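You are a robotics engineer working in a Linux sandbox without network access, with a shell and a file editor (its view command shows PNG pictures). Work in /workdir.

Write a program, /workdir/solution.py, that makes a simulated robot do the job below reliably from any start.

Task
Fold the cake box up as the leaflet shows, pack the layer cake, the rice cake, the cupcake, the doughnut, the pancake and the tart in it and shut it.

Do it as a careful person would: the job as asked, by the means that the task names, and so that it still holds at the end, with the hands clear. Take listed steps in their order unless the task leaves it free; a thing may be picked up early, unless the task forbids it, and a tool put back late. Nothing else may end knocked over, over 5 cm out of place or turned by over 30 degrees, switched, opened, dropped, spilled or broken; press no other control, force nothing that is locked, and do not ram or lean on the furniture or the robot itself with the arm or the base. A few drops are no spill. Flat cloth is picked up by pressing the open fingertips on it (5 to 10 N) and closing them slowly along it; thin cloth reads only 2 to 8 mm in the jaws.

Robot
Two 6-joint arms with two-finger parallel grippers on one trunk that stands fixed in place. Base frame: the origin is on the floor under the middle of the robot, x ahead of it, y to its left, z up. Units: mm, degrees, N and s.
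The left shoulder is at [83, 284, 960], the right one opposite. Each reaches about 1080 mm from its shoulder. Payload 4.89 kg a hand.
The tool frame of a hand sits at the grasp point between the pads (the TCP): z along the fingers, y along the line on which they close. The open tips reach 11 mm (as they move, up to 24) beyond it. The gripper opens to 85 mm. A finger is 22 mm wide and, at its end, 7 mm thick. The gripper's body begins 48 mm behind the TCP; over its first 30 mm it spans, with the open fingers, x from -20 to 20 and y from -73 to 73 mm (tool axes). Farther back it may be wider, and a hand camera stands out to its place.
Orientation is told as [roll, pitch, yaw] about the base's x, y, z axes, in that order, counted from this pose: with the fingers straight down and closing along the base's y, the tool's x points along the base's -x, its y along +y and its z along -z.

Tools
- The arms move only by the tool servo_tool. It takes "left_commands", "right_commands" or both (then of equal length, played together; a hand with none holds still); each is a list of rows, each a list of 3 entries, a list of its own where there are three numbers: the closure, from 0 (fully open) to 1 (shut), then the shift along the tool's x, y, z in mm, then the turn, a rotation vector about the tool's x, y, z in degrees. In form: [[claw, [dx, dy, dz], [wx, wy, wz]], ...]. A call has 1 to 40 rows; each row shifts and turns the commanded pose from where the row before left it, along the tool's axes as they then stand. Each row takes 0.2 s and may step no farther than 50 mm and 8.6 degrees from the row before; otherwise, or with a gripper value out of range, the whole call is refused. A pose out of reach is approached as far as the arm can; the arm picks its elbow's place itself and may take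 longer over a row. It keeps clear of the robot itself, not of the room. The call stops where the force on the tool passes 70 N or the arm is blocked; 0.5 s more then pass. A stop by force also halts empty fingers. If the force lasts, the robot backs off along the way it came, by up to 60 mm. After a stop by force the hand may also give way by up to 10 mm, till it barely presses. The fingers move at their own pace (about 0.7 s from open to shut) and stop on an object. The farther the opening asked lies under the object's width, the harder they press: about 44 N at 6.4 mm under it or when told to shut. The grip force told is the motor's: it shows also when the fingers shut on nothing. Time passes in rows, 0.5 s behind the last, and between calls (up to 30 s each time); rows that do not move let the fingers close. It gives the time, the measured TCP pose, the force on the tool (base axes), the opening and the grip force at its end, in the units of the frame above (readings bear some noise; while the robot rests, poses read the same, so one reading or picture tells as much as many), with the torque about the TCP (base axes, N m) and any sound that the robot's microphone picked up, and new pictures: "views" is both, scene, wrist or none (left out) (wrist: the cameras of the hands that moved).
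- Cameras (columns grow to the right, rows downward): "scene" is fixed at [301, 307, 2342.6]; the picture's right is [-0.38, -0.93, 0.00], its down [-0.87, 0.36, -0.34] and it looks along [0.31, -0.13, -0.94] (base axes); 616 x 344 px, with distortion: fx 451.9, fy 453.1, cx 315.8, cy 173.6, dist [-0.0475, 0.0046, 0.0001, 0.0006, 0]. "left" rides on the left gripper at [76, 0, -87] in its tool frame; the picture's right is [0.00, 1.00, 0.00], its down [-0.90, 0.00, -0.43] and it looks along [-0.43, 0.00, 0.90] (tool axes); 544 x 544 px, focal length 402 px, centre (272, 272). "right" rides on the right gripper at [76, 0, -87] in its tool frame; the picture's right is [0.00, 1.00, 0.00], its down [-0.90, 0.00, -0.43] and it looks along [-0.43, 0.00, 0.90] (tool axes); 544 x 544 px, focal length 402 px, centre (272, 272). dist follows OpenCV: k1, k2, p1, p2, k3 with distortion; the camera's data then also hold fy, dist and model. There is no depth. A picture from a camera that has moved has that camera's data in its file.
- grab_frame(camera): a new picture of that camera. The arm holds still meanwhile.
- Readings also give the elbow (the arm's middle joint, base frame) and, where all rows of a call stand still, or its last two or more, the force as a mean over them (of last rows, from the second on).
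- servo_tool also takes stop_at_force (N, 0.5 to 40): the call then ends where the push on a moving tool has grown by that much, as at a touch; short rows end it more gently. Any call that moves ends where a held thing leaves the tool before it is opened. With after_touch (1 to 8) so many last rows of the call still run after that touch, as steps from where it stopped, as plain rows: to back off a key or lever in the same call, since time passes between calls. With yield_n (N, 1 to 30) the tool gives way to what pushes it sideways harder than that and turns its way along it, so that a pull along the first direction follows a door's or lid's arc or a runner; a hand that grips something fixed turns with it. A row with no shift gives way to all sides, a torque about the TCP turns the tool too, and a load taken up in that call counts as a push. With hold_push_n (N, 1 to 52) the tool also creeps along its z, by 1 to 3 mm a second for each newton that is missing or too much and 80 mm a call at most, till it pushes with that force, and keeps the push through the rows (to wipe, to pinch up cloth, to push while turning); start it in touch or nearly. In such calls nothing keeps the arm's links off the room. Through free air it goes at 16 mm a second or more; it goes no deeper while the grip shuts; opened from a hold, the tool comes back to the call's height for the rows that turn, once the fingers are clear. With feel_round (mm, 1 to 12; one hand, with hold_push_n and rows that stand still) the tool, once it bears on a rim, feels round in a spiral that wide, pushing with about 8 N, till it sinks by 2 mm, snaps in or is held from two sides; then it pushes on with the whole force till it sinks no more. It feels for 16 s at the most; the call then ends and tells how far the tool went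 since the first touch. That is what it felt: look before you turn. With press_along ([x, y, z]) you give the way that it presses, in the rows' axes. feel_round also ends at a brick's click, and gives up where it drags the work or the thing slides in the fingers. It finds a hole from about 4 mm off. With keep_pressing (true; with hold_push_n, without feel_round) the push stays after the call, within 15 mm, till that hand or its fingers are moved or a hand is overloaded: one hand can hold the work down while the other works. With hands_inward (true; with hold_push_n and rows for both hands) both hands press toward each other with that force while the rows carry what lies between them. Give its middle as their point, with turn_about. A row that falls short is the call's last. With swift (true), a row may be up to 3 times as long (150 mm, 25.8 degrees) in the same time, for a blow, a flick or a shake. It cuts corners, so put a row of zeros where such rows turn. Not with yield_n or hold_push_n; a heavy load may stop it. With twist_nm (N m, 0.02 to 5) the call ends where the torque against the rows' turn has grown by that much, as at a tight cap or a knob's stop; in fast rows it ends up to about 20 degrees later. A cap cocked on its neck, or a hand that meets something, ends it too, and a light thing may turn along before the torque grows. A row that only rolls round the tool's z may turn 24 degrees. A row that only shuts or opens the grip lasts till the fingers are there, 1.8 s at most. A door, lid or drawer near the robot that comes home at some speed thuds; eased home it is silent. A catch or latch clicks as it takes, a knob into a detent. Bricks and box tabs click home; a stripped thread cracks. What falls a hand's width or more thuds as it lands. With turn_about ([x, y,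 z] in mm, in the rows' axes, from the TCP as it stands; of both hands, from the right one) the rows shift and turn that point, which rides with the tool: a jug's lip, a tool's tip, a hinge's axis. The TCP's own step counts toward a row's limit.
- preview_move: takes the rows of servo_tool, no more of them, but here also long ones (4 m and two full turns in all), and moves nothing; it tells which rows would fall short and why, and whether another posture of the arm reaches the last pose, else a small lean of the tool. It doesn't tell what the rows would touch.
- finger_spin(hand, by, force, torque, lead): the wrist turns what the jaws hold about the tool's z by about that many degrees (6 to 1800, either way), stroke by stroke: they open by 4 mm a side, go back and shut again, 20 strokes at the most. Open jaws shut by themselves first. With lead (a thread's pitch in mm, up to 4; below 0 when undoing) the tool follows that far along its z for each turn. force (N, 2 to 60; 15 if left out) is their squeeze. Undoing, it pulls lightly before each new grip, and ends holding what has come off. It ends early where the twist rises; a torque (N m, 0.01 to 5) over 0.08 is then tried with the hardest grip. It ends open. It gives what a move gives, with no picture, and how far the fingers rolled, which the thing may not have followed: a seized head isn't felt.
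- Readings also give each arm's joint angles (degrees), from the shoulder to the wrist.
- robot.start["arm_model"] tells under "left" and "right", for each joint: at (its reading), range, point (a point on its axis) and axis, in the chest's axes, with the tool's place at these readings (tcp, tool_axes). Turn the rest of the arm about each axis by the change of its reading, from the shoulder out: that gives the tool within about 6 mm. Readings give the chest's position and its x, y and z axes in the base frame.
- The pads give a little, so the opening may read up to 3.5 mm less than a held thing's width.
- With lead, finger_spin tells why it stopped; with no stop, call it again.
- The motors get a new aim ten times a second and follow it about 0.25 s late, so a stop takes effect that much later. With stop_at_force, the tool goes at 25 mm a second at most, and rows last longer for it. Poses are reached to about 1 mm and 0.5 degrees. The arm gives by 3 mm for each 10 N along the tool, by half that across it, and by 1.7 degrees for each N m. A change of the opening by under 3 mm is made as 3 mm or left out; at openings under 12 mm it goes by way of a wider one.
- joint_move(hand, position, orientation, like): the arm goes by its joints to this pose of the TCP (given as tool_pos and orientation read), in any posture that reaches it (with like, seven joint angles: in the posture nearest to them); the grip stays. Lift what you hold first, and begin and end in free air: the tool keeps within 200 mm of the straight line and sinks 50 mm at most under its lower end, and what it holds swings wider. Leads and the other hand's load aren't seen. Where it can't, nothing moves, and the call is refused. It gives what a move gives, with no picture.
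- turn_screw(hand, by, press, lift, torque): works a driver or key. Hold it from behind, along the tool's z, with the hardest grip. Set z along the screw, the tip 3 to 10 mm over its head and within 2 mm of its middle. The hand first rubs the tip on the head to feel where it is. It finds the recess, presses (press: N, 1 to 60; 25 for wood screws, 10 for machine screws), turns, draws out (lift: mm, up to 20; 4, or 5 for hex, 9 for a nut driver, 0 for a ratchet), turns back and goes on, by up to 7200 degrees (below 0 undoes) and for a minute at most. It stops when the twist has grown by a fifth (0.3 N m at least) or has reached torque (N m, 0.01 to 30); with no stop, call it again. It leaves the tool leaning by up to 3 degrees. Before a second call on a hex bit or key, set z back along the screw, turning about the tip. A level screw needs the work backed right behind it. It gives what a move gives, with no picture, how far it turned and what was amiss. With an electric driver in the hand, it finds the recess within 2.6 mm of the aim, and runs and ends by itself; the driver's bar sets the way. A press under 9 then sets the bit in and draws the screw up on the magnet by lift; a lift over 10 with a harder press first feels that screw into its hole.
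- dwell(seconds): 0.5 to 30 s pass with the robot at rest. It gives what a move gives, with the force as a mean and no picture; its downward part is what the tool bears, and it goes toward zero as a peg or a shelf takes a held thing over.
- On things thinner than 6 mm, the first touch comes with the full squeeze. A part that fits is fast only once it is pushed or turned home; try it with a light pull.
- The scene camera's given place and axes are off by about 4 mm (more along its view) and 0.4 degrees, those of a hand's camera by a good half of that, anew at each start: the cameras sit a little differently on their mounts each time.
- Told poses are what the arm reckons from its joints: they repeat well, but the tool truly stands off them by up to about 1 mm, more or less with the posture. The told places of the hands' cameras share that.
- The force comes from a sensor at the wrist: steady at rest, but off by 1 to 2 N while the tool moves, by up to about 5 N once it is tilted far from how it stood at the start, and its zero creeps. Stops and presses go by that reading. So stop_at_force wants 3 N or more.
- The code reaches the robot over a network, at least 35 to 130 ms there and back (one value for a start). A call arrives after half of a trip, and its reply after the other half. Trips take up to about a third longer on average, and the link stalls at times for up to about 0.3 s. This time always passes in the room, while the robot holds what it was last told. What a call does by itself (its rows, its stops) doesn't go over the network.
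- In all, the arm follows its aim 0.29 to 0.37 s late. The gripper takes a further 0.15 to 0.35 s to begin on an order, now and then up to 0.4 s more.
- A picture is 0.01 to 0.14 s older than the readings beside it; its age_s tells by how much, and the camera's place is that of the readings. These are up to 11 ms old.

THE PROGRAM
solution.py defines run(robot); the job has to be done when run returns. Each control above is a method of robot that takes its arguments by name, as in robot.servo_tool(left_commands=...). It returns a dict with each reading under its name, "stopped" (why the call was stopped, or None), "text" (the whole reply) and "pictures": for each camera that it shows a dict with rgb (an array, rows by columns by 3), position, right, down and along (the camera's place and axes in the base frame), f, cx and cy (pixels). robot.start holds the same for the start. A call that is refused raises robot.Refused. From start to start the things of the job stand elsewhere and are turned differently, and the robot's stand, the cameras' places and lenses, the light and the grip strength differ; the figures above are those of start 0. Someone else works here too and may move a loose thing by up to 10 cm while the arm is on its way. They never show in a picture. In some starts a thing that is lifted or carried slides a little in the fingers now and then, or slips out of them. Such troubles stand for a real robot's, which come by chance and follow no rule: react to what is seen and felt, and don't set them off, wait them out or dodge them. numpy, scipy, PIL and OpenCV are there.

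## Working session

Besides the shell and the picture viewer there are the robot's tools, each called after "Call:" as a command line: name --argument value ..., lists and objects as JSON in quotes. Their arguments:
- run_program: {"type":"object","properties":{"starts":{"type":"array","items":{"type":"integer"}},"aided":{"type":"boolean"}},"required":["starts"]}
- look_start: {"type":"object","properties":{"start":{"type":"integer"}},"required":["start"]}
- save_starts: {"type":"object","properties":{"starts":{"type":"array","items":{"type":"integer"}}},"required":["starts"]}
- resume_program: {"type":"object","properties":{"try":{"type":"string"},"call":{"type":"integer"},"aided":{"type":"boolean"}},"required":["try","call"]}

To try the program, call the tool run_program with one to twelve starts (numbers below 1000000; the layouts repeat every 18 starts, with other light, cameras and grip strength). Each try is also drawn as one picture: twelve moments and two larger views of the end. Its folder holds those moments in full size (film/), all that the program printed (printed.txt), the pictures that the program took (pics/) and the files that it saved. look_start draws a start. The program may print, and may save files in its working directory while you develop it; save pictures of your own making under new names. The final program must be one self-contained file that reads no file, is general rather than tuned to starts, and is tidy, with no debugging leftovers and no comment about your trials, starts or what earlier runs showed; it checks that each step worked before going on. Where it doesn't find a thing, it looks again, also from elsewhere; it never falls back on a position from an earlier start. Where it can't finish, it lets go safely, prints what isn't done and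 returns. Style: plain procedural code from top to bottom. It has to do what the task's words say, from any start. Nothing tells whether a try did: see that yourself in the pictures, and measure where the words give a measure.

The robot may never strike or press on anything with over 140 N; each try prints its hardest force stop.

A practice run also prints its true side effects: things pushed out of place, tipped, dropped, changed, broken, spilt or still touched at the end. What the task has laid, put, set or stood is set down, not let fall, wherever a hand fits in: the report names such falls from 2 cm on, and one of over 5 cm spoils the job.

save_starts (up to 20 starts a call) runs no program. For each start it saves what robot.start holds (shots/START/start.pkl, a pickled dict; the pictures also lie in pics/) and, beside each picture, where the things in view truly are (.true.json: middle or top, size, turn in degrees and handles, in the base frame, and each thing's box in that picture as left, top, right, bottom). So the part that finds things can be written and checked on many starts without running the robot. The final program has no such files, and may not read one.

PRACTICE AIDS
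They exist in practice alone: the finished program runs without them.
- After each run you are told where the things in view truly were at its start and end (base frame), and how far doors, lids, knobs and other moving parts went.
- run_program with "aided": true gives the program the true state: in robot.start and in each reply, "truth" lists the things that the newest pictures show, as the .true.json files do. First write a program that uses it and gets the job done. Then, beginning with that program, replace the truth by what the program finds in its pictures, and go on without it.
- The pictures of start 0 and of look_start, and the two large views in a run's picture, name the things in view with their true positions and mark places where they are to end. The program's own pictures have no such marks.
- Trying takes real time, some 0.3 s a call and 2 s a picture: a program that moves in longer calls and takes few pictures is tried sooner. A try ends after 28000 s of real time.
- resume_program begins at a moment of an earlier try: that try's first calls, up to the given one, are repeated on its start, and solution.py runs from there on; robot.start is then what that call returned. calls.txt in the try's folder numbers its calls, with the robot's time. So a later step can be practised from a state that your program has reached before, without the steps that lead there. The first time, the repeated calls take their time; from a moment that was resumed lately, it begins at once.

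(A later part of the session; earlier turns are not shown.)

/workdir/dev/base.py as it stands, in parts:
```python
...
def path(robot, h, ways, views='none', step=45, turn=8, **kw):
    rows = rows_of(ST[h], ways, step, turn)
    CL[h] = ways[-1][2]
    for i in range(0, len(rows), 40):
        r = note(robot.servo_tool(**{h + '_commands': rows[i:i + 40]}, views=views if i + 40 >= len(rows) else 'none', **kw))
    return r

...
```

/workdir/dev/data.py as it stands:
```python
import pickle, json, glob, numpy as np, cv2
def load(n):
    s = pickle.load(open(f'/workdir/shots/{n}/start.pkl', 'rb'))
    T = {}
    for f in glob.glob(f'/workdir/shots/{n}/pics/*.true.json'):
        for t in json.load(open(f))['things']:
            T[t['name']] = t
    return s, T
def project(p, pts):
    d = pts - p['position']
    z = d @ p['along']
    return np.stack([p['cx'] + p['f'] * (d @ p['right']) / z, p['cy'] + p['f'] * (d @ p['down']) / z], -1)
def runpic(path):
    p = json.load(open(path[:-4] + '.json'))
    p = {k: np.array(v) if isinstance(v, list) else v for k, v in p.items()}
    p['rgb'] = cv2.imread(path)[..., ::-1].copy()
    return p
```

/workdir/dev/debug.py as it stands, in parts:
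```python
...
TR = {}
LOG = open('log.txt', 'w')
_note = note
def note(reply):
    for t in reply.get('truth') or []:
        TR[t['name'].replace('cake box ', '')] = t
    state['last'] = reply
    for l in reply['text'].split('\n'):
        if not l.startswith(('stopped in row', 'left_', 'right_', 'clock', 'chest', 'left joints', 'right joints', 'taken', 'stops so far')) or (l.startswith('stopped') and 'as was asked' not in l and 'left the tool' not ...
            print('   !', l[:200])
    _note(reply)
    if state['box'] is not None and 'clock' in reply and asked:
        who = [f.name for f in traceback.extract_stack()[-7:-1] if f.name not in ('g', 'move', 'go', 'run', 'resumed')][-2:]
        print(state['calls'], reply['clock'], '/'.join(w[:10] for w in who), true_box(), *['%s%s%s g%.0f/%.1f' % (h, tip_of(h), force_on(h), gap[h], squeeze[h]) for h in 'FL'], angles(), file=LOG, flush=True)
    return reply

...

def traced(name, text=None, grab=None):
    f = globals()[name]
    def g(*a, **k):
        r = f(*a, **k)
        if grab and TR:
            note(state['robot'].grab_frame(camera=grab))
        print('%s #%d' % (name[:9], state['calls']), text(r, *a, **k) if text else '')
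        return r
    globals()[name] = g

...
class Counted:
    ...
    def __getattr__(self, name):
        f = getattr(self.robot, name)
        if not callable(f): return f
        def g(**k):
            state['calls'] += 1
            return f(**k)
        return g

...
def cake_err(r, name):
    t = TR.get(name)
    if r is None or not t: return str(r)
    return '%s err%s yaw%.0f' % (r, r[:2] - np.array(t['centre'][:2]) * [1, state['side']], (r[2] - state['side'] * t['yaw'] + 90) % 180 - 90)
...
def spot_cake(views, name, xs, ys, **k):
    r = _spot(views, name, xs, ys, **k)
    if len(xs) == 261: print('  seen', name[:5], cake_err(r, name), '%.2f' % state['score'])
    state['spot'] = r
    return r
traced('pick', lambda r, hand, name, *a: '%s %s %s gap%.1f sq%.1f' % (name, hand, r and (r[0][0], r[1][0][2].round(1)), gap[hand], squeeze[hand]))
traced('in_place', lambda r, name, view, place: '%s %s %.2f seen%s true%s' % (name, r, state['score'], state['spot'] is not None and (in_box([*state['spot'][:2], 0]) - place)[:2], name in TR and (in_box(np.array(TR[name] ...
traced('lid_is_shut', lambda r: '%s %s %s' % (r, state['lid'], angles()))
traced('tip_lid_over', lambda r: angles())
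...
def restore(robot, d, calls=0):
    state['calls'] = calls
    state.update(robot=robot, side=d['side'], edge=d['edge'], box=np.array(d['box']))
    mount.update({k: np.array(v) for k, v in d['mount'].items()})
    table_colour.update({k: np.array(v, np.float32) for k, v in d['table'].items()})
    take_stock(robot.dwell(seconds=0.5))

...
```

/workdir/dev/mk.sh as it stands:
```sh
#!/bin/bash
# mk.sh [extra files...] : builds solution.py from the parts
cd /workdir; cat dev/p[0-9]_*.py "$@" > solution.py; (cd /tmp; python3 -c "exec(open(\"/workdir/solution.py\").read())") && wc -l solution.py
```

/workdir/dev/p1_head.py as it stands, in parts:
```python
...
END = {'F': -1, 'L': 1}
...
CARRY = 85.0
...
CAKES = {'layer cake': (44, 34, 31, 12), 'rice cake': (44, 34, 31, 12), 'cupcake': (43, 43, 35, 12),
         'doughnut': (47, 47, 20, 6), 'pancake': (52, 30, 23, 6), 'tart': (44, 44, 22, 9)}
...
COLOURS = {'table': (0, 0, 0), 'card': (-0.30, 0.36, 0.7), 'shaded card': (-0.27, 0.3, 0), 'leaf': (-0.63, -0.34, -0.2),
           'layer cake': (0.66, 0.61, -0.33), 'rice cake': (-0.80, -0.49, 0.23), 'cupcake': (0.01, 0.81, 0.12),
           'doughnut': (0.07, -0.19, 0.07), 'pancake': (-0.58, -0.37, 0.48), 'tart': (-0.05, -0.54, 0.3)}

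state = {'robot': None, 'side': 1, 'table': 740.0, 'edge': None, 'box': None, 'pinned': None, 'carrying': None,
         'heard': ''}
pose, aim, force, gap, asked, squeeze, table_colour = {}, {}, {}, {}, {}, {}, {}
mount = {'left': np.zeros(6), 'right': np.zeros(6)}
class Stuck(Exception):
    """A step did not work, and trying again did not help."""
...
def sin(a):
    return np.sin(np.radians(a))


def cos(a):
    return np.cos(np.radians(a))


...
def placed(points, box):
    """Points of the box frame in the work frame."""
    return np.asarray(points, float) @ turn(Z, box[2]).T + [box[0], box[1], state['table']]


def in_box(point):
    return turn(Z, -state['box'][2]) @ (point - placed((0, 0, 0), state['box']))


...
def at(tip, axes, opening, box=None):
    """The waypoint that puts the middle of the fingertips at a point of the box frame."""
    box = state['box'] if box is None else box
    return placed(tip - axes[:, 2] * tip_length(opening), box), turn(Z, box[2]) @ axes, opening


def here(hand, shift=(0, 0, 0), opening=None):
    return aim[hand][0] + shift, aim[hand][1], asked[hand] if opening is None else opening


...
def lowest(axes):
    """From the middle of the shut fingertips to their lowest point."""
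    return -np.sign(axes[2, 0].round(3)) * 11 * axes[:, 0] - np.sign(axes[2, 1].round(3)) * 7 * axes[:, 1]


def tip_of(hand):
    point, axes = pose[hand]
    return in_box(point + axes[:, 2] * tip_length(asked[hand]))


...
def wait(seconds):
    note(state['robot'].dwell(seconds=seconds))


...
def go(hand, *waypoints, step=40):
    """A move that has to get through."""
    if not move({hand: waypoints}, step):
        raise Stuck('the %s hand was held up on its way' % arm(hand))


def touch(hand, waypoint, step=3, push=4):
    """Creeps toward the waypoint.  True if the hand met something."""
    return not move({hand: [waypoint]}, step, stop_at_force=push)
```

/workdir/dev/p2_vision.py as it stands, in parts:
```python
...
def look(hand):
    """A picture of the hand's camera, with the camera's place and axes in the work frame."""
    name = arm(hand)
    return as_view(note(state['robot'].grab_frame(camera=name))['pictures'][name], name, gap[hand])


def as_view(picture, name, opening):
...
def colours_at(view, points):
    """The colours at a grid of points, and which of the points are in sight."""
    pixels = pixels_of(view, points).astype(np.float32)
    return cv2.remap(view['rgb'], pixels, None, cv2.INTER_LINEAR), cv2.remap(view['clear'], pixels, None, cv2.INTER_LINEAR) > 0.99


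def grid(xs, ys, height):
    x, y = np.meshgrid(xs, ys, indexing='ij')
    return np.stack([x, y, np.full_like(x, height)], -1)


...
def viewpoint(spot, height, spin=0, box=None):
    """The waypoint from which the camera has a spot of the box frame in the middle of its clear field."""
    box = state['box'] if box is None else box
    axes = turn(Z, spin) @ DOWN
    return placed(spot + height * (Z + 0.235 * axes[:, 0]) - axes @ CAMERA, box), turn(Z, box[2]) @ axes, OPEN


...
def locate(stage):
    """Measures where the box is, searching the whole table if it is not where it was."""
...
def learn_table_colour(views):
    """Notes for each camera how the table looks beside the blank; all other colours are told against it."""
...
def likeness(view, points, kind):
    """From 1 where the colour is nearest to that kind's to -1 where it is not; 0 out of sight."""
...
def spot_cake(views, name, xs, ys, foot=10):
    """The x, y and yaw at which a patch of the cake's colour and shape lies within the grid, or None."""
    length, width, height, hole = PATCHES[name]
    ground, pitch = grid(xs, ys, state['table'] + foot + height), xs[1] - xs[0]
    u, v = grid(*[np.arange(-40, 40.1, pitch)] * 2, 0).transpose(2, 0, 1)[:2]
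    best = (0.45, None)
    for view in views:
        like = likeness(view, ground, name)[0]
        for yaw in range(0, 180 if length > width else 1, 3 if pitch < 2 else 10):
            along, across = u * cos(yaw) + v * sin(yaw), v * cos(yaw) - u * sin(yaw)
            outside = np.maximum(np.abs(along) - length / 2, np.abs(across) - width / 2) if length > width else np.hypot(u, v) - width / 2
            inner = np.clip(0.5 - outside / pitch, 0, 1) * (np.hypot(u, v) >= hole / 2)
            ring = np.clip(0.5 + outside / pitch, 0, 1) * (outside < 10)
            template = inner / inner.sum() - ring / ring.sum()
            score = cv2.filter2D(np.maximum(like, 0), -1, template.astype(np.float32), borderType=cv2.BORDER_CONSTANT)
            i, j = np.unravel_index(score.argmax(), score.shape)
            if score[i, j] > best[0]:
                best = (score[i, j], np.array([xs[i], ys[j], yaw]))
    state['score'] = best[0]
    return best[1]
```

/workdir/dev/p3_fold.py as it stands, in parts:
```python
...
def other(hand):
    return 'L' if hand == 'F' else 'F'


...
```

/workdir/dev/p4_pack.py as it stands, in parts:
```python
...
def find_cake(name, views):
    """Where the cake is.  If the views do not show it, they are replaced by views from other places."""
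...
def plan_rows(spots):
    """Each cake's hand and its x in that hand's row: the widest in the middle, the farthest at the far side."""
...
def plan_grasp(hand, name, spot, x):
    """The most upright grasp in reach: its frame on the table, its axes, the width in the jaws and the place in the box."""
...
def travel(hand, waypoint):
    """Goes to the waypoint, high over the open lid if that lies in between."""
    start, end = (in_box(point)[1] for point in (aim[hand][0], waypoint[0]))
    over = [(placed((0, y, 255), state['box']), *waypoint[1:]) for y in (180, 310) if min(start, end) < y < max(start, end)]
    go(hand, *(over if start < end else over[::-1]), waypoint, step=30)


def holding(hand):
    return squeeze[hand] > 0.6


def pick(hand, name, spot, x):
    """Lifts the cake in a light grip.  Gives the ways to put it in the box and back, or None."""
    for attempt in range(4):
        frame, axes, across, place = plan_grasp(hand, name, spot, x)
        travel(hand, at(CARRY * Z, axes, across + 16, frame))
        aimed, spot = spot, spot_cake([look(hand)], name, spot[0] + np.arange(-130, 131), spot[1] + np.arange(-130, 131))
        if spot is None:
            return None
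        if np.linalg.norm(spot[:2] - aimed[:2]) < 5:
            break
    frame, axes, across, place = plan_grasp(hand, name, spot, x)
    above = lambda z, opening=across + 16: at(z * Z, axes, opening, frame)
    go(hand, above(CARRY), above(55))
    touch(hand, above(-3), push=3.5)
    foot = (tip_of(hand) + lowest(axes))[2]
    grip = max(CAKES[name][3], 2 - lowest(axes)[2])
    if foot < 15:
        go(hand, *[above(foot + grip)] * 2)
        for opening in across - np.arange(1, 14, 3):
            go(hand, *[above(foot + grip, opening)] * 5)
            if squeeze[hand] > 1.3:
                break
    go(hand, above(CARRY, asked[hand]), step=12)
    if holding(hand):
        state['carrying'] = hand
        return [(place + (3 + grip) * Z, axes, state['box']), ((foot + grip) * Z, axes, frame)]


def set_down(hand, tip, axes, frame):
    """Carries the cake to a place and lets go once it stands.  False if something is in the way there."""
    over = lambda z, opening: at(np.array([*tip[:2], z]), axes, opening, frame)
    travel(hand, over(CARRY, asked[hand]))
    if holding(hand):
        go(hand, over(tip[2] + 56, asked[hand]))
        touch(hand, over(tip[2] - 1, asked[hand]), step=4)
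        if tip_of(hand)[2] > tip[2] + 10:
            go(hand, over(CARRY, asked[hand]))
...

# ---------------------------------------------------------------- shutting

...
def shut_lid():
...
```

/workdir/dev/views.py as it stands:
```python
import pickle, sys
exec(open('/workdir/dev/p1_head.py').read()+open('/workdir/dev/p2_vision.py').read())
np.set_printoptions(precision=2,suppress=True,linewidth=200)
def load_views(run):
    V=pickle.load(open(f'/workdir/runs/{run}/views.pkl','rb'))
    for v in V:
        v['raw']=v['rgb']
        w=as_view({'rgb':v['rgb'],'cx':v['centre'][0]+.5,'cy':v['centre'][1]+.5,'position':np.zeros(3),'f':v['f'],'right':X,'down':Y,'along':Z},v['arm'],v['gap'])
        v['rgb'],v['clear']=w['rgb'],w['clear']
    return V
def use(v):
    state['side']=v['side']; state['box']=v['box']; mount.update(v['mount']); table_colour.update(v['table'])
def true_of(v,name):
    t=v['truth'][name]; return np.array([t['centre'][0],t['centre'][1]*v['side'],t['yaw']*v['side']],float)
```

View /tmp/a.png

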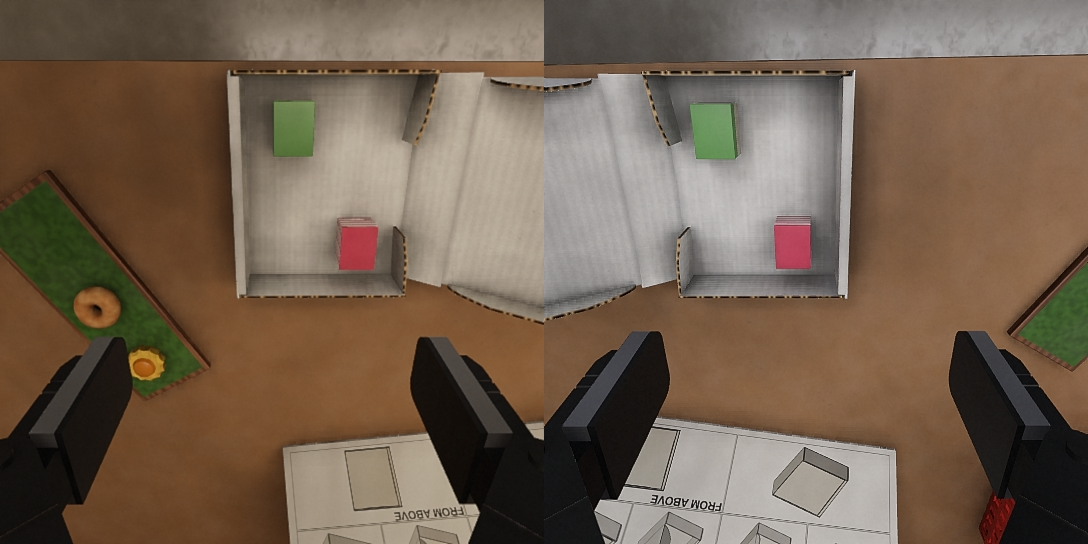

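```bash
cd /workdir; cat dev/lg.sh; grep -n "" runs/046_start0/log.txt | awk -F: '{ $1=""; print }' | awk '$1>=226 && $1<=238 || $1>=258 && $1<=272 || $1>=294 && $1<=310 || $1>=332 && $1<=342' | sed 's/\[7[0-9. -]*\] //; s/ L\[.*//' | cut -c1-150
```

```text
#!/bin/bash
# lg.sh run from to
cut -c1-220 /workdir/runs/$1*/log.txt | sed 's/  */ /g; s/\[ /[/g; s/\. / /g; s/\.\]/]/g' | awk -v a=$2 -v b=$3 '$1>=a && $1<=b'
 226 538.2 pick/travel F[  51.9 -276.8   85.6][0.4 0.3 0.3] g50/0.1
 228 539.6 pack_cakes/pick F[  51.2 -273.6   54.8][0.  0.4 0.5] g50/0.1
 229 543.8 pick/touch F[  52.  -273.9   10. ][-0.1  0.2  1. ] g50/0.0
 230 544.9 pack_cakes/pick F[  51.2 -274.6   22.3][ 0.6  0.3 -0.6] g50/0.0
 231 546.6 pack_cakes/pick F[  51.4 -274.7   21.6][ 0.6 -0.2 -0.5] g34/0.8
 232 548.8 pack_cakes/pick F[  51.4 -274.7   21.8][ 0.9 -0.   0.3] g29/3.3
 233 550.7 pack_cakes/pick F[  51.  -274.7   84.7][ 0.4  0.5 -0.7] g29/3.0
 234 554.2 set_down/travel F[-51.7 -31.1  85.2][ 0.6  0.7 -0.6] g29/2.8
 235 556.0 pack_cakes/set_down F[-52.4 -30.8  71.4][0.4 0.4 0. ] g29/3.2
 236 559.8 set_down/touch F[-51.9 -30.7  14.6][0.8 0.4 0.8] g29/3.0
 237 562.3 pack_cakes/set_down F[-51.9 -30.7  15.7][0.5 0.3 0.2] g41/0.1
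 238 564.2 pack_cakes/set_down F[-52.4 -30.9  85.6][ 0.7  0.4 -0.5] g41/0.0
 258 585.8 pack_cakes F[-84.5 -82.5 389.1][ 1.2  0.1 -0.3] g85/0.0
 259 588.7 pick/travel F[-53.8 -26.1  85. ][-0.  -0.2  0.2] g50/0.1
 261 590.2 pack_cakes/pick F[-55.3 -29.8  54.5][ 0.1 -0.2  0.1] g50/0.1
 262 594.4 pick/touch F[-55.4 -29.5   9.1][0.3 0.1 0.6] g50/0.1
 263 595.5 pack_cakes/pick F[-56.1 -29.6  21. ][ 0.4 -0.2 -0.7] g50/0.1
 264 597.2 pack_cakes/pick F[-56.1 -29.6  21.4][-0.1  0.5 -1.1] g33/0.3
 265 599.1 pack_cakes/pick F[-56.1 -29.6  21.5][0.7 0.5 0.1] g30/2.8
 266 601.1 pack_cakes/pick F[-56.2 -29.9  85.7][ 0.2  0.2 -0.9] g30/3.1
 267 602.0 set_down/travel F[-53.4 -31.4  85.2][ 0.   0.2 -0.3] g30/2.2
 268 602.9 pack_cakes/set_down F[-53.2 -31.2  71.5][ 0.7  0.3 -0.1] g30/2.5
 269 606.7 set_down/touch F[-52.7 -31.   20.9][ 0.2  0.1 -0.6] g30/2.5
 270 609.0 pack_cakes/set_down F[-52.7 -31.   21.9][ 0.3  0.2 -0.5] g42/0.1
 271 611.0 pack_cakes/set_down F[-53.3 -31.3  85. ][ 0.7 -0.1  0. ] g42/0.1
 272 613.3 pack_cakes/travel F[ -15.7 -131.7  291.7][ 0.1 -0.  -0.6] g85/0.0
 294 636.5 pack_cakes/pick F[-53.8 -29.6  56.1][ 0.1 -0.  -0.3] g50/0.1
 295 640.7 pick/touch F[-54.7 -29.5   9.8][0.3 0.7 0.4] g50/0.0
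 296 641.9 pack_cakes/pick F[-53.1 -30.2  21.9][ 0.5  0.1 -0.6] g50/0.0
 297 643.6 pack_cakes/pick F[-53.5 -30.5  21.5][-0.1  0.5 -0.9] g33/0.7
 298 645.2 pack_cakes/pick F[-53.3 -30.4  21.6][-0.2 -0.4 -0.5] g30/0.1
 299 646.1 pack_cakes/pick F[-54.  -29.7  21.7][ 0.4 -0.5 -0.1] g30/0.0
 300 647.9 pack_cakes/pick F[-54.1 -29.6  21.7][ 0.8 -0.4  0.2] g27/0.9
 301 649.6 pack_cakes/pick F[-54.2 -29.6  21.9][-0.  -0.2 -0.3] g24/0.0
 302 650.5 pack_cakes/pick F[-54.2 -29.7  21.9][ 0.3 -0.4 -0.1] g24/0.1
 303 652.2 pack_cakes/pick F[-54.  -31.   22.3][ 1.1 -0.2  0.9] g21/1.9
 304 654.2 pack_cakes/pick F[-54.1 -30.7  84.7][ 0.6  0.3 -1.4] g21/1.9
 305 655.1 set_down/travel F[-53.  -31.   84.5][ 0.1 -0.1 -1.1] g21/1.8
 306 656.0 pack_cakes/set_down F[-53.1 -30.8  71. ][-0.2 -0.3  0.2] g21/1.8
 307 659.7 set_down/touch F[-52.8 -30.9  20.5][ 0.4  0.1 -0.2] g21/1.7
 308 661.0 set_down/touch F[-52.5 -30.8  17.7][ 0.1  0.2 -0.6] g21/1.7
 309 663.4 pack_cakes/set_down F[-52.5 -30.8  18.4][0.4 0.3 0.2] g32/0.1
 310 665.3 pack_cakes/set_down F[-53.6 -30.6  84.8][ 0.4 -0.  -0.6] g32/0.0
 333 691.5 pack_cakes/pick F[-51.8 -33.3  54.7][ 0.7  0.3 -0.5] g50/0.1
 334 695.6 pick/touch F[-51.9 -32.9  11.4][ 0.9 -0.   0.7] g50/0.1
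 335 696.7 pack_cakes/pick F[-52.7 -33.   23.7][ 0.8 -0.1 -0.9] g50/0.0
 336 698.4 pack_cakes/pick F[-52.9 -32.7  23.4][ 0.3 -0.2 -0.9] g33/0.0
 337 700.2 pack_cakes/pick F[-52.9 -32.7  23.1][ 0.5 -0.1 -1.2] g30/0.0
 338 701.9 pack_cakes/pick F[-52.8 -32.7  24. ][ 0.4 -0.  -0.8] g27/0.0
 339 703.6 pack_cakes/pick F[-52.8 -32.6  23.8][ 0.7  0.1 -1.1] g24/0.1
 340 705.8 pack_cakes/pick F[-52.8 -32.5  23.2][ 0.6 -0.1 -1.3] g21/0.0
 341 706.7 pack_cakes/pick F[-52.5 -32.2  23. ][ 0.4 -0.4 -0.8] g21/0.2
 342 708.7 pack_cakes/pick F[-52.4 -32.   84.9][ 0.6  0.6 -0.4] g21/0.1
```

```bash
cd /workdir; python3 - <<'E'
exec(open('/workdir/dev/views.py').read())
V=load_views('046_start0'); ims=[]
for v in V:
    if 'pick' in v['by']:
        print(v['truth'].get('rice cake')); ims.append(v['raw'][122:422,122:422])
cv2.imwrite('/tmp/a.png',np.hstack(ims)[...,::-1])
E
sed -n '262,272p;295,310p' runs/046_start0/calls.txt | cut -c1-200
```

```text
{'name': 'rice cake', 'centre': [758.0, -331.0, 765.0], 'size': [44.0, 34.0, 31.0], 'yaw': -52.0, 'tilt': 0, 'foot_top_z': [750.0, 781.0]}
{'name': 'rice cake', 'centre': [758.0, -331.0, 765.0], 'size': [44.0, 34.0, 31.0], 'yaw': -52.0, 'tilt': 0, 'foot_top_z': [750.0, 781.0]}
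{'name': 'rice cake', 'centre': [653.0, -88.0, 758.0], 'size': [44.0, 34.0, 31.0], 'yaw': 0.0, 'tilt': 0, 'foot_top_z': [743.0, 774.0]}
{'name': 'rice cake', 'centre': [654.0, -88.0, 758.0], 'size': [44.0, 34.0, 31.0], 'yaw': 0.0, 'tilt': 0, 'foot_top_z': [743.0, 774.0]}
{'name': 'rice cake', 'centre': [655.0, -88.0, 758.0], 'size': [44.0, 34.0, 31.0], 'yaw': 1.0, 'tilt': 0, 'foot_top_z': [743.0, 774.0]}
262 594.4 s servo_tool
263 595.5 s servo_tool
264 597.2 s servo_tool
265 599.1 s servo_tool
266 601.1 s servo_tool
267 602.0 s servo_tool
268 602.9 s servo_tool
269 606.7 s servo_tool
270 609.0 s servo_tool
271 611.0 s servo_tool
272 613.3 s servo_tool
295 640.7 s servo_tool
296 641.9 s servo_tool
297 643.6 s servo_tool
298 645.2 s servo_tool
299 646.1 s servo_tool
300 647.9 s servo_tool
301 649.6 s servo_tool
302 650.5 s servo_tool
303 652.2 s servo_tool
304 654.2 s servo_tool
305 655.1 s servo_tool
306 656.0 s servo_tool
307 659.7 s servo_tool
308 661.0 s servo_tool
309 663.4 s servo_tool
310 665.3 s servo_tool
```

View /tmp/a.png

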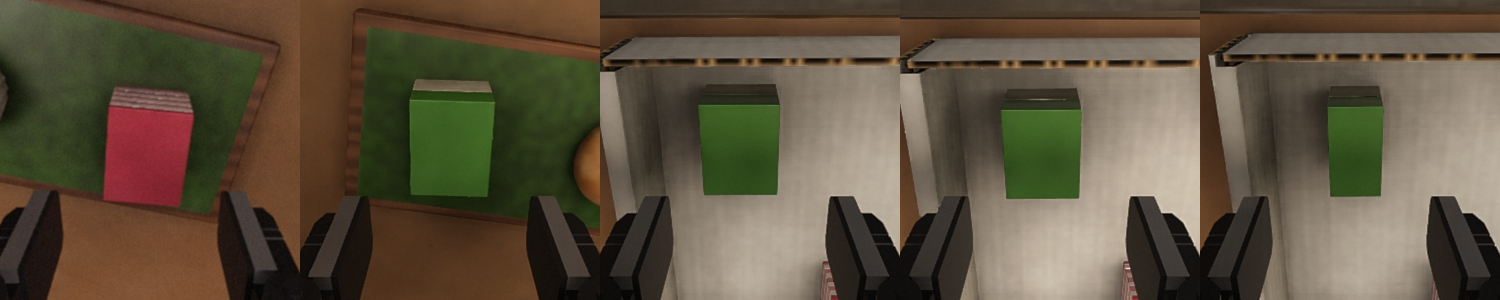

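```bash
cd /workdir; python3 - <<'E'
p='dev/p4_pack.py'; s=open(p).read()
a=s.index("def holding(hand):"); b=s.index("# ---------------------------------------------------------------- shutting")
s=s[:a]+'''def holding(hand):
    for reading in range(3):
        if squeeze[hand] > 0.45:
            return True
        wait(0.5)
    return False


def pick(hand, name, spot, x):
    """Lifts the cake in a grip too light to dent it.  Gives the ways to put it in the box and back, or None."""
    for attempt in range(4):
        frame, axes, across, place = plan_grasp(hand, name, spot, x)
        travel(hand, at(CARRY * Z, axes, across + 16, frame))
        aimed, spot = spot, spot_cake([look(hand)], name, spot[0] + np.arange(-130, 131), spot[1] + np.arange(-130, 131))
        if spot is None:
            return None
        if np.linalg.norm(spot[:2] - aimed[:2]) < 5:
            break
    frame, axes, across, place = plan_grasp(hand, name, spot, x)
    above = lambda z, opening=across + 16: at(z * Z, axes, opening, frame)
    go(hand, above(CARRY), above(55))
    touch(hand, above(-3), push=3)
    low = tip_of(hand)[2]
    foot = 3 if (np.abs(in_box([*spot[:2], 0])[:2]) < [96, 81]).all() else low + lowest(axes)[2]
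    height = max(foot + CAKES[name][3], low + 2)
    if foot < 15 and height < foot + CAKES[name][2] - 8:
        for opening in across - np.arange(1, 9, 1.2):
            go(hand, *[above(height, opening + 5)] * 4)
            go(hand, *[above(height, opening)] * 5)
            if squeeze[hand] > 0.9:
                break
    go(hand, above(CARRY, asked[hand]), step=12)
    if holding(hand):
        state['carrying'] = hand
        return [(place + (3 + height - foot) * Z, axes, state['box']), (height * Z, axes, frame)]


def set_down(hand, tip, axes, frame):
    """Carries the cake to a place and lets go once it stands.  False if something is in the way there."""
    over = lambda z, wider=0: at(np.array([*tip[:2], z]), axes, asked[hand] + wider, frame)
    travel(hand, over(CARRY))
    if holding(hand):
        if touch(hand, over(tip[2] + 14), step=4, push=3):
            go(hand, over(CARRY))
            return False
        touch(hand, over(tip[2] - 0.5), step=1.2, push=3)
        go(hand, *[here(hand, opening=asked[hand] + 8)] * 6)
        go(hand, over(55), over(CARRY, 10), over(CARRY, 10), step=12)
    state['carrying'] = None
    return True


def pack_cake(name, spot, hand, x):
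    for attempt in range(5):
        go(other(hand), viewpoint(-330 * END[hand] * Y, 390))
        ways = pick(hand, name, spot, x)
        if ways and not set_down(hand, *ways[0]) and not set_down(hand, *ways[1]):
            raise Stuck('there is no room to set the %s down' % name)
        views = [look(hand)]
        travel(hand, viewpoint(130 * END[hand] * Y, 390))
        views += locate('tray').values()
        place = placed(plan_grasp(hand, name, spot, x)[3], state['box'])
        spot = spot_cake(views, name, place[0] + np.arange(-50, 51), place[1] + np.arange(-50, 51), foot=3)
        spot = find_cake(name, views) if spot is None else spot
        if np.abs(spot[:2] - place[:2]).max() < 9:
            return state['packed'].append(in_box(place))
    raise Stuck('the %s would not go into the box' % name)


def pack_cakes():
    views = []
    spots = {name: find_cake(name, views) for name in CAKES}
    plan = plan_rows(spots)
    locate('tray')
    for name, spot in spots.items():
        pack_cake(name, spot, *plan[name])


'''+s[b:]
open(p,'w').write(s)
p='dev/p1_head.py'; s=open(p).read()
s=s.replace("'carrying': None,\n         'heard': ''}","'carrying': None,\n         'packed': [], 'heard': ''}")
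open(p,'w').write(s)
p='dev/p2_vision.py'; s=open(p).read()
s=s.replace("""    best = (0.45, None)
    for view in views:
        like = likeness(view, ground, name)[0]
""","""    best = (0.45, None)
    for view in views:
        like = likeness(view, ground, name)[0]
        for place in state['packed']:
            like[np.linalg.norm(ground[..., :2] - placed(place, state['box'])[:2], axis=-1) < 22] = 0
""")
open(p,'w').write(s)
p='dev/debug.py'; s=open(p).read()
s=s.replace("if not callable(f): return f","if not callable(f) or name == 'Refused': return f")
s=s.replace("    if len(xs) == 261: print('  seen', name[:5], cake_err(r, name), '%.2f' % state['score'])","    if len(xs) <= 261 and xs[1] - xs[0] < 1.5: print('  seen', name[:5], cake_err(r, name), '%.2f' % state['score'])")
a=s.index("traced('in_place'"); b=s.index("traced('lid_is_shut'")
s=s[:a]+"traced('pack_cake', lambda r, name, *a: '%s true%s' % (name, name in TR and (in_box(np.array(TR[name]['centre']) * [1, state['side'], 1]) - [*state['packed'][-1][:2], 0], TR[name]['tilt'], TR[name]['yaw'])))\n"+s[b:]
s=s.replace("""def traced(name, text=None, grab=None):""","""QUIET = set()
def traced(name, text=None, grab=None):""")
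s=s.replace("""        print('%s #%d' % (name[:9], state['calls']), text(r, *a, **k) if text else '')""","""        print('%s #%d' % (name[:9], state['calls']), text(r, *a, **k) if text else '', file=FULL, flush=True)""")
s=s.replace("LOG = open('log.txt', 'w')","LOG = open('log.txt', 'w')\nFULL = open('trace.txt', 'w')")
s=s.replace("print('  seen', name[:5], cake_err(r, name), '%.2f' % state['score'])","print('  seen', name[:5], cake_err(r, name), '%.2f' % state['score'], file=FULL)")
s=s.replace("print('   !', l[:200])","print('   !', l[:200], file=FULL)")
open(p,'w').write(s)
E
cat > dev/res.py <<'E'

def resumed(robot):
    restore(robot, {'side': 1, 'edge': 600.2, 'box': [705.8, -57.1, 0.4], 'mount': {'left': [2.98, -0.33, 2.49, -0.31, 0.04, -0.23], 'right': [0.6, -1.09, 1.22, -0.03, 0.02, -0.18]}, 'table': {'left': [134.0, 91.0, 59.0], 'right': [126.0, 85.0, 52.0]}}, 200)
    pack_cakes()
    shut_lid()
E
dev/mk.sh dev/debug.py dev/res.py
```

```text
1131 solution.py
```

Call:
resume_program --try "046_start0" --call 200 --aided true

```text
start 0: the program ran to its end; ended at 746 s after 143 calls; force stops 0; side effects: none; picture: runs/047_start0/film.png
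truly, at the start (base frame, mm): cake box middle [842.0, 8.0, 741.0], turned 17.0 degrees; layer cake middle [879.0, 631.0, 765.0], turned 155.0 degrees; cake box inside top [841.0, 10.0, 743.0], turned 17.0 degrees; rice cake middle [758.0, -331.0, 765.0], turned -52.0 degrees; cupcake middle [831.0, 561.0, 767.0], turned 143.0 degrees; doughnut middle [833.0, -290.0, 760.0], turned -64.0 degrees; pancake middle [782.0, 491.0, 761.0], turned 158.0 degrees; tart middle [908.0, -250.0, 761.0], turned -49.0 degrees; cake box lid flap middle [751.0, 297.0, 741.0], turned to 0.0 degrees (shut 90.0, open 0.0); cake box left lid wing middle [674.0, 175.0, 741.0], turned to 0.0 degrees (shut 90.0, open 0.0); cake box lid middle [780.0, 205.0, 741.0], turned to 0.0 degrees (shut 90.0, open 0.0); leaf board middle [831.0, 561.0, 745.0], turned 148.0 degrees; cake box right lid wing middle [885.0, 241.0, 741.0], turned to 0.0 degrees (shut 90.0, open 0.0); cake box left back ear middle [695.0, 72.0, 741.0], turned to 0.0 degrees (shut 90.0, open 0.0); cake box back wall middle [810.0, 109.0, 741.0], turned to -0.0 degrees (shut 90.0, open 0.0)
truly, at the end (base frame, mm): cake box middle [707.0, -57.0, 741.0], turned 0.0 degrees; layer cake middle [760.0, -22.0, 758.0], turned -180.0 degrees; cake box inside top [706.0, -55.0, 743.0], turned 0.0 degrees; rice cake middle [652.0, -88.0, 758.0], turned 0.0 degrees; cupcake middle [713.0, -19.0, 760.0], turned 135.0 degrees; doughnut middle [704.0, -82.0, 753.0], turned -71.0 degrees; pancake middle [799.0, 514.0, 761.0], turned 156.0 degrees; tart middle [908.0, -250.0, 761.0], turned -49.0 degrees; cake box lid flap middle [706.0, 188.0, 881.0], turned to 48.4 degrees (shut 90.0, open 0.0); cake box left lid wing middle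 [617.0, 116.0, 833.0], turned to 99.7 degrees (shut 90.0, open 0.0); cake box lid middle [706.0, 125.0, 816.0], turned to -0.4 degrees (shut 90.0, open 0.0); cake box right lid wing middle [795.0, 117.0, 833.0], turned to 99.0 degrees (shut 90.0, open 0.0); cake box wall top middle [707.0, -135.0, 789.0], turned to 92.0 degrees (shut 90.0, open 0.0); leaf board middle [833.0, -290.0, 745.0], turned -59.0 degrees; cake box front wall middle [707.0, -139.0, 766.0], turned to 89.4 degrees (shut 90.0, open 0.0)
truly, parts that move: cake box lid flap turns from 90 (shut) to 0 (open) degrees: 0 at the start, 0 to 92.8 on the way, 48.4 at the end; cake box left lid wing turns from 90 (shut) to 0 (open) degrees: 0 at the start, -0.5 to 169.6 on the way, 99.7 at the end; cake box lid turns from 90 (shut) to 0 (open) degrees: 0 at the start, -0.4 to 0.2 on the way, -0.4 at the end; cake box right lid wing turns from 90 (shut) to 0 (open) degrees: 0 at the start, 0 to 168.7 on the way, 99 at the end; cake box left back ear turns from 90 (shut) to 0 (open) degrees: 0 at the start, -27.9 to 164.4 on the way, 97.3 at the end; cake box back wall turns from 90 (shut) to 0 (open) degrees: -0 at the start, -0.1 to 38.8 on the way, 37 at the end; cake box left front ear turns from 90 (shut) to 0 (open) degrees: -0 at the start, -27.9 to 154 on the way, 89.6 at the end; cake box left side turns from 90 (shut) to 0 (open) degrees: 0 at the start, -0.1 to 146.6 on the way, 89.5 at the end
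STUCK the pancake would not go into the box ['pack_cakes', 'pack_cake'] fw=89 lfe=90 llw=100 lf=48 rlw=99 wt=92 [ -48.  -322.2  389. ] [-43.1 438.3 388.4]
```

```bash
cd /workdir; cut -c1-200 runs/047*/trace.txt
```

```text
locate #210 tray [706.3 -57.3   0.4] err[ 0.3 -0.3  0.4] 0.61 fw=89 iw=87 lfe=90 llw=100 lf=48 rlw=99 wt=92
  seen layer [877.2 633.  156. ] err[-1.8  2. ] yaw1 0.91
pick #220 layer cake L (array([53., 35., 15.]), np.float64(21.7)) gap31.7 sq0.9
locate #231 tray [706.8 -57.2   0.4] err[ 0.8 -0.2  0.4] 0.56 
  seen layer [760.5 -20.8   0. ] err[0.5 1.2] yaw0 0.93
pack_cake #231 layer cake true(array([ 0.5, -0.2, 18. ]), 0, -180.0)
  seen rice  [ 760.2 -331.   129. ] err[2.2 0. ] yaw1 0.93
pick #239 rice cake F (array([-53., -31.,  15.]), np.float64(21.8)) gap33.1 sq0.5
locate #249 tray [706.3 -57.1   0.4] err[ 0.3 -0.1  0.4] 0.69 
  seen rice  [653.6 -88.4   0. ] err[ 1.6 -0.4] yaw0 0.89
pack_cake #249 rice cake true(array([-1.6,  0.4, 18. ]), 0, 0.0)
  seen cupca [826.2 562.    0. ] err[-4.8  1. ] yaw37 0.80
pick #261 cupcake L (array([ 4. , 38.5, 15. ]), np.float64(21.8)) gap38.2 sq1.2
locate #271 tray [706.2 -57.1   0.4] err[ 0.2 -0.1  0.4] 0.70 
  seen cupca [713.9 -19.5   0. ] err[ 0.9 -0.5] yaw45 0.92
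pack_cake #271 cupcake true(array([ 3.1, -0.5, 20. ]), 0, 135.0)
  seen dough [ 834.2 -290.     0. ] err[1.2 0. ] yaw64 0.84
pick #281 doughnut F (array([  0. , -24.5,   9. ]), np.float64(15.9)) gap44.3 sq0.8
locate #291 tray [706.3 -57.    0.4] err[-0.7  0.   0.4] 0.69 
  seen dough [705.5 -80.5   0. ] err[1.5 1.5] yaw71 0.81
pack_cake #291 doughnut true(array([-2.5, -0.5, 13. ]), 0, -71.0)
  seen panca None 0.45
pick #294 pancake L None gap45.7 sq0.1
locate #299 tray [706.2 -57.3   0.4] err[-0.8 -0.3  0.4] 0.68 
  seen panca None 0.45
  seen panca None 0.45
pick #302 pancake L None gap45.7 sq0.0
locate #307 tray [706.4 -57.2   0.4] err[-0.6 -0.2  0.4] 0.58 
  seen panca None 0.45
  seen panca None 0.45
pick #313 pancake L None gap45.7 sq0.0
locate #318 tray [706.  -57.2   0.4] err[-1.  -0.2  0.4] 0.66 
  seen panca None 0.45
  seen panca None 0.45
pick #324 pancake L None gap45.7 sq0.1
locate #329 tray [705.9 -56.7   0.4] err[-1.1  0.3  0.4] 0.66 
  seen panca None 0.45
  seen panca None 0.45
pick #335 pancake L None gap45.7 sq0.0
locate #340 tray [706.3 -57.    0.4] err[-0.7  0.   0.4] 0.63 
  seen panca None 0.45
```

```bash
cd /workdir; python3 - <<'E'
exec(open('/workdir/dev/views.py').read())
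V=load_views('047_start0'); ims=[]
for i,v in enumerate(V):
    t=v['truth'].get('pancake'); print(i,v['by'][-1],v['arm'],t and t['centre'],end='; ')
P=[v for v in V if 'pick' in v['by']]
for v in (P[2],P[4],P[5]):
    use(v); ims.append(v['raw'])
    c=true_of(v,'pancake'); col=colours_at(v,grid(c[0]+np.arange(-12,13,6.),c[1]+np.array([0.]),772))[0][:,0]
    l=np.log((col+4)/(table_colour[v['arm']]+4)); print('\n',np.c_[l[:,0]-l[:,1],l[:,2]-l[:,1],l[:,1]].ravel(),COLOURS['pancake'])
cv2.imwrite('/tmp/a.png',np.hstack(ims)[...,::-1])
E
```

```text
0 survey right [782.0, 491.0, 761.0]; 1 survey left [782.0, 491.0, 761.0]; 2 survey right [782.0, 491.0, 761.0]; 3 survey left [782.0, 491.0, 761.0]; 4 look_over_box right [782.0, 491.0, 761.0]; 5 look_over_box left [782.0, 491.0, 761.0]; 6 pick left [782.0, 491.0, 761.0]; 7 pack_cake left [782.0, 491.0, 761.0]; 8 look_over_box right [782.0, 491.0, 761.0]; 9 look_over_box left [782.0, 491.0, 761.0]; 10 pick right [782.0, 491.0, 761.0]; 11 pack_cake right [782.0, 491.0, 761.0]; 12 look_over_box right [782.0, 491.0, 761.0]; 13 look_over_box left [782.0, 491.0, 761.0]; 14 pick left [782.0, 491.0, 761.0]; 15 pack_cake left [799.0, 514.0, 761.0]; 16 look_over_box right [799.0, 514.0, 761.0]; 17 look_over_box left [799.0, 514.0, 761.0]; 18 pick right [799.0, 514.0, 761.0]; 19 pack_cake right [799.0, 514.0, 761.0]; 20 look_over_box right [799.0, 514.0, 761.0]; 21 look_over_box left [799.0, 514.0, 761.0]; 22 pick left [799.0, 514.0, 761.0]; 23 pack_cake left [799.0, 514.0, 761.0]; 24 look_over_box right [799.0, 514.0, 761.0]; 25 look_over_box left [799.0, 514.0, 761.0]; 26 pick left [799.0, 514.0, 761.0]; 27 pack_cake left [799.0, 514.0, 761.0]; 28 look_over_box right [799.0, 514.0, 761.0]; 29 look_over_box left [799.0, 514.0, 761.0];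 30 survey right [799.0, 514.0, 761.0]; 31 survey left [799.0, 514.0, 761.0]; 32 pick left [799.0, 514.0, 761.0]; 33 pack_cake left [799.0, 514.0, 761.0]; 34 look_over_box right [799.0, 514.0, 761.0]; 35 look_over_box left [799.0, 514.0, 761.0]; 36 survey right [799.0, 514.0, 761.0]; 37 survey left [799.0, 514.0, 761.0]; 38 pick left [799.0, 514.0, 761.0]; 39 pack_cake left [799.0, 514.0, 761.0]; 40 look_over_box right [799.0, 514.0, 761.0]; 41 look_over_box left [799.0, 514.0, 761.0]; 42 survey right [799.0, 514.0, 761.0]; 43 survey left [799.0, 514.0, 761.0]; 44 pick left [799.0, 514.0, 761.0]; 45 pack_cake left [799.0, 514.0, 761.0]; 46 look_over_box right [799.0, 514.0, 761.0]; 47 look_over_box left [799.0, 514.0, 761.0]; 48 survey right [799.0, 514.0, 761.0]; 49 survey left [799.0, 514.0, 761.0]; 
 [-0.59 -0.4   0.4  -0.63 -0.44  0.39 -0.58 -0.39  0.43 -0.58 -0.4   0.4  -0.6  -0.43  0.43] (-0.58, -0.37, 0.48)

 [-0.61 -0.41  0.34 -0.64 -0.48  0.28 -0.61 -0.45  0.26 -0.61 -0.46  0.28 -0.63 -0.47  0.26] (-0.58, -0.37, 0.48)

 [-0.6  -0.42  0.36 -0.63 -0.45  0.28 -0.62 -0.46  0.27 -0.61 -0.45  0.28 -0.63 -0.48  0.24] (-0.58, -0.37, 0.48)
```

View /tmp/a.png

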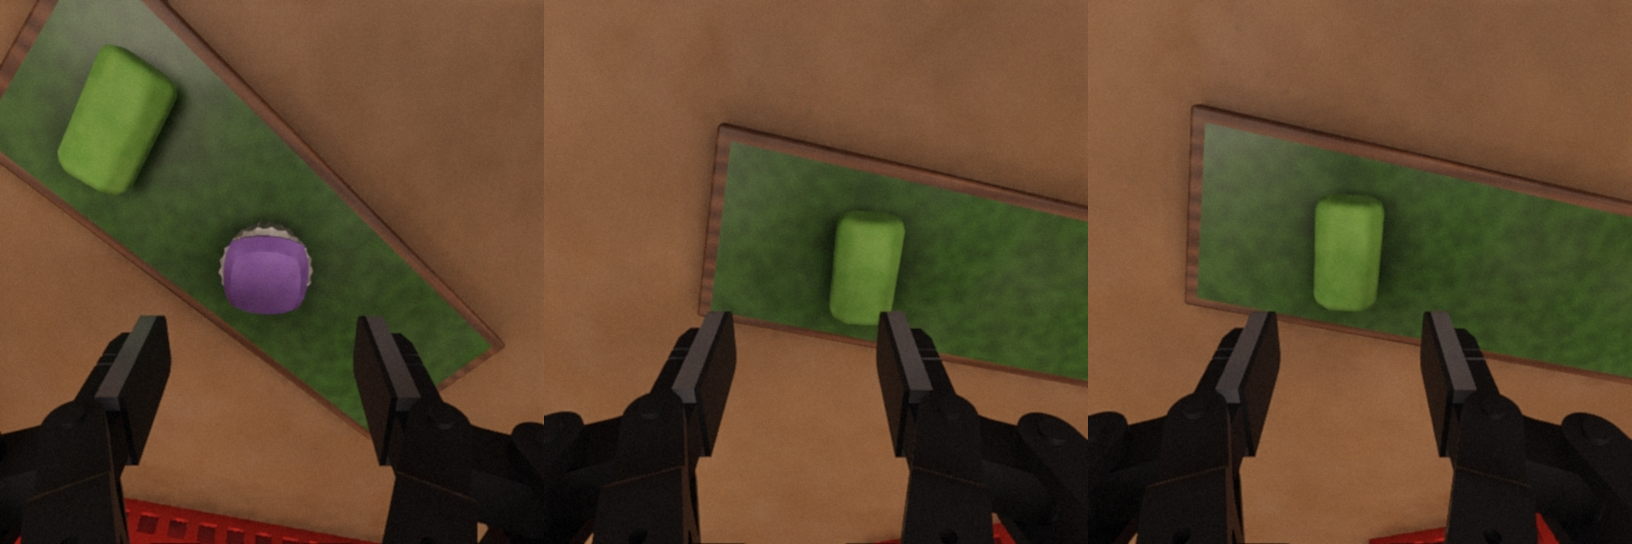

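```bash
cd /workdir; cat > dev/t_set.py <<'E'
# builds a set of views with truth
import sys,glob; sys.path.insert(0,'/workdir/dev')
exec(open('/workdir/dev/views.py').read())
from data import load
import warnings; warnings.simplefilter('ignore')
def all_views(runs=('046_start0','046_start1','047_start0'),shots=range(38)):
    for n in shots:
        s,T=load(n); state['side']=1
        for k in mount: mount[k]=np.zeros(6)
        state['box']=np.array([*T['cake box']['centre'][:2],T['cake box']['yaw']],float)
        views=[as_view(s['pictures'][k],k,85) for k in ('left','right')]
        learn_table_colour(views)
        for v in views:
            if np.isfinite(table_colour[v['arm']]).all():
                v.update(truth=T,side=1,box=state['box'],mount=dict(mount),table=dict(table_colour),by=['shot'],tag='s%d'%n); yield v
    for run in runs:
        for i,v in enumerate(load_views(run)):
            if v['table'] and ('pack_cakes' in v['by'] or 'pack_cake' in v['by'] or 'map_boards' in v['by']):
                v['tag']='%s:%d'%(run[:3]+run[-2:],i); yield v
def visible(v,name):
    if name not in v['truth']: return False
    c=true_of(v,name); z=v['truth'][name]['centre'][2]
    return colours_at(v,grid(c[0]+np.arange(-25,26,5.),c[1]+np.arange(-20,21,5.),z+5))[1].all()
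E
python3 - <<'E'
exec(open('/workdir/dev/t_set.py').read())
D={k:[] for k in list(CAKES)+['leaf','table','floor']}
def sh(v,pts):
    col,ok=colours_at(v,pts[None]); col=col[0][ok[0]]
    l=np.log((col+4)/(table_colour[v['arm']]+4)); return np.c_[l[:,0]-l[:,1],l[:,2]-l[:,1],l[:,1]]
for v in all_views():
    use(v)
    for name in CAKES:
        if visible(v,name):
            c=true_of(v,name); foot=v['truth'][name]['foot_top_z'][0]
            r={'tart':17,'doughnut':14}.get(name,7); a=np.arange(0,360,45)
            z=foot+{'layer cake':31,'rice cake':31,'cupcake':32,'doughnut':19,'pancake':23,'tart':20}[name]
            D[name].append(np.median(sh(v,np.c_[c[0]+r*cos(a),c[1]+r*sin(a),0*a+z]),0))
            if foot==750 and name in('cupcake','doughnut'):
                s=sh(v,np.c_[c[0]+38*cos(a),c[1]+38*sin(a),0*a+750.]); D['leaf']+=list(s[::2])
    if 'pack_cake' in v['by'] or 'pack_cakes' in v['by']:
        D['floor']+=list(sh(v,placed([(x,y,3) for x in(-88,88) for y in(-65,0,65)]+[(0,3,3)],v['box'])))
im=np.full((700,1400,3),255,'u1')
cols={'layer cake':(255,0,80),'rice cake':(0,160,0),'cupcake':(160,0,255),'doughnut':(150,80,0),'pancake':(170,230,0),'tart':(255,190,0),'leaf':(0,60,60),'floor':(150,150,150),'table':(0,0,0)}
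for k,P in D.items():
    for p in P:
        cv2.circle(im,(int(400+p[0]*350),int(350-p[1]*350)),2,cols[k],-1)
        cv2.circle(im,(int(1100+p[0]*350),int(350-p[2]*350)),2,cols[k],-1)
    if P: print(k,len(P),np.percentile(P,[5,50,95],axis=0).T.ravel())
for k,p in COLOURS.items():
    cv2.drawMarker(im,(int(400+p[0]*350),int(350-p[1]*350)),(0,0,255)); cv2.drawMarker(im,(int(1100+p[0]*350),int(350-p[2]*350)),(0,0,255))
cv2.imwrite('/tmp/a.png',im[...,::-1])
E
```

```text
layer cake 76 [ 0.56  0.67  0.76  0.59  0.62  0.64 -0.57 -0.33 -0.17]
rice cake 61 [-0.83 -0.75 -0.54 -0.52 -0.38  0.02 -0.01  0.33  0.56]
cupcake 47 [-0.01  0.01  0.04  0.77  0.84  0.91 -0.14  0.15  0.22]
doughnut 41 [ 0.03  0.05  0.09 -0.18 -0.16 -0.15 -0.02  0.17  0.28]
pancake 52 [-0.64 -0.59 -0.55 -0.47 -0.38 -0.35  0.23  0.5   0.58]
tart 41 [-0.16 -0.12 -0.06 -0.55 -0.5  -0.46  0.13  0.37  0.48]
leaf 264 [-0.68 -0.63 -0.41 -0.42 -0.29 -0.12 -0.34 -0.1   0.12]
floor 450 [-0.31 -0.27 -0.14  0.21  0.32  0.38 -0.2   0.23  0.71]
```

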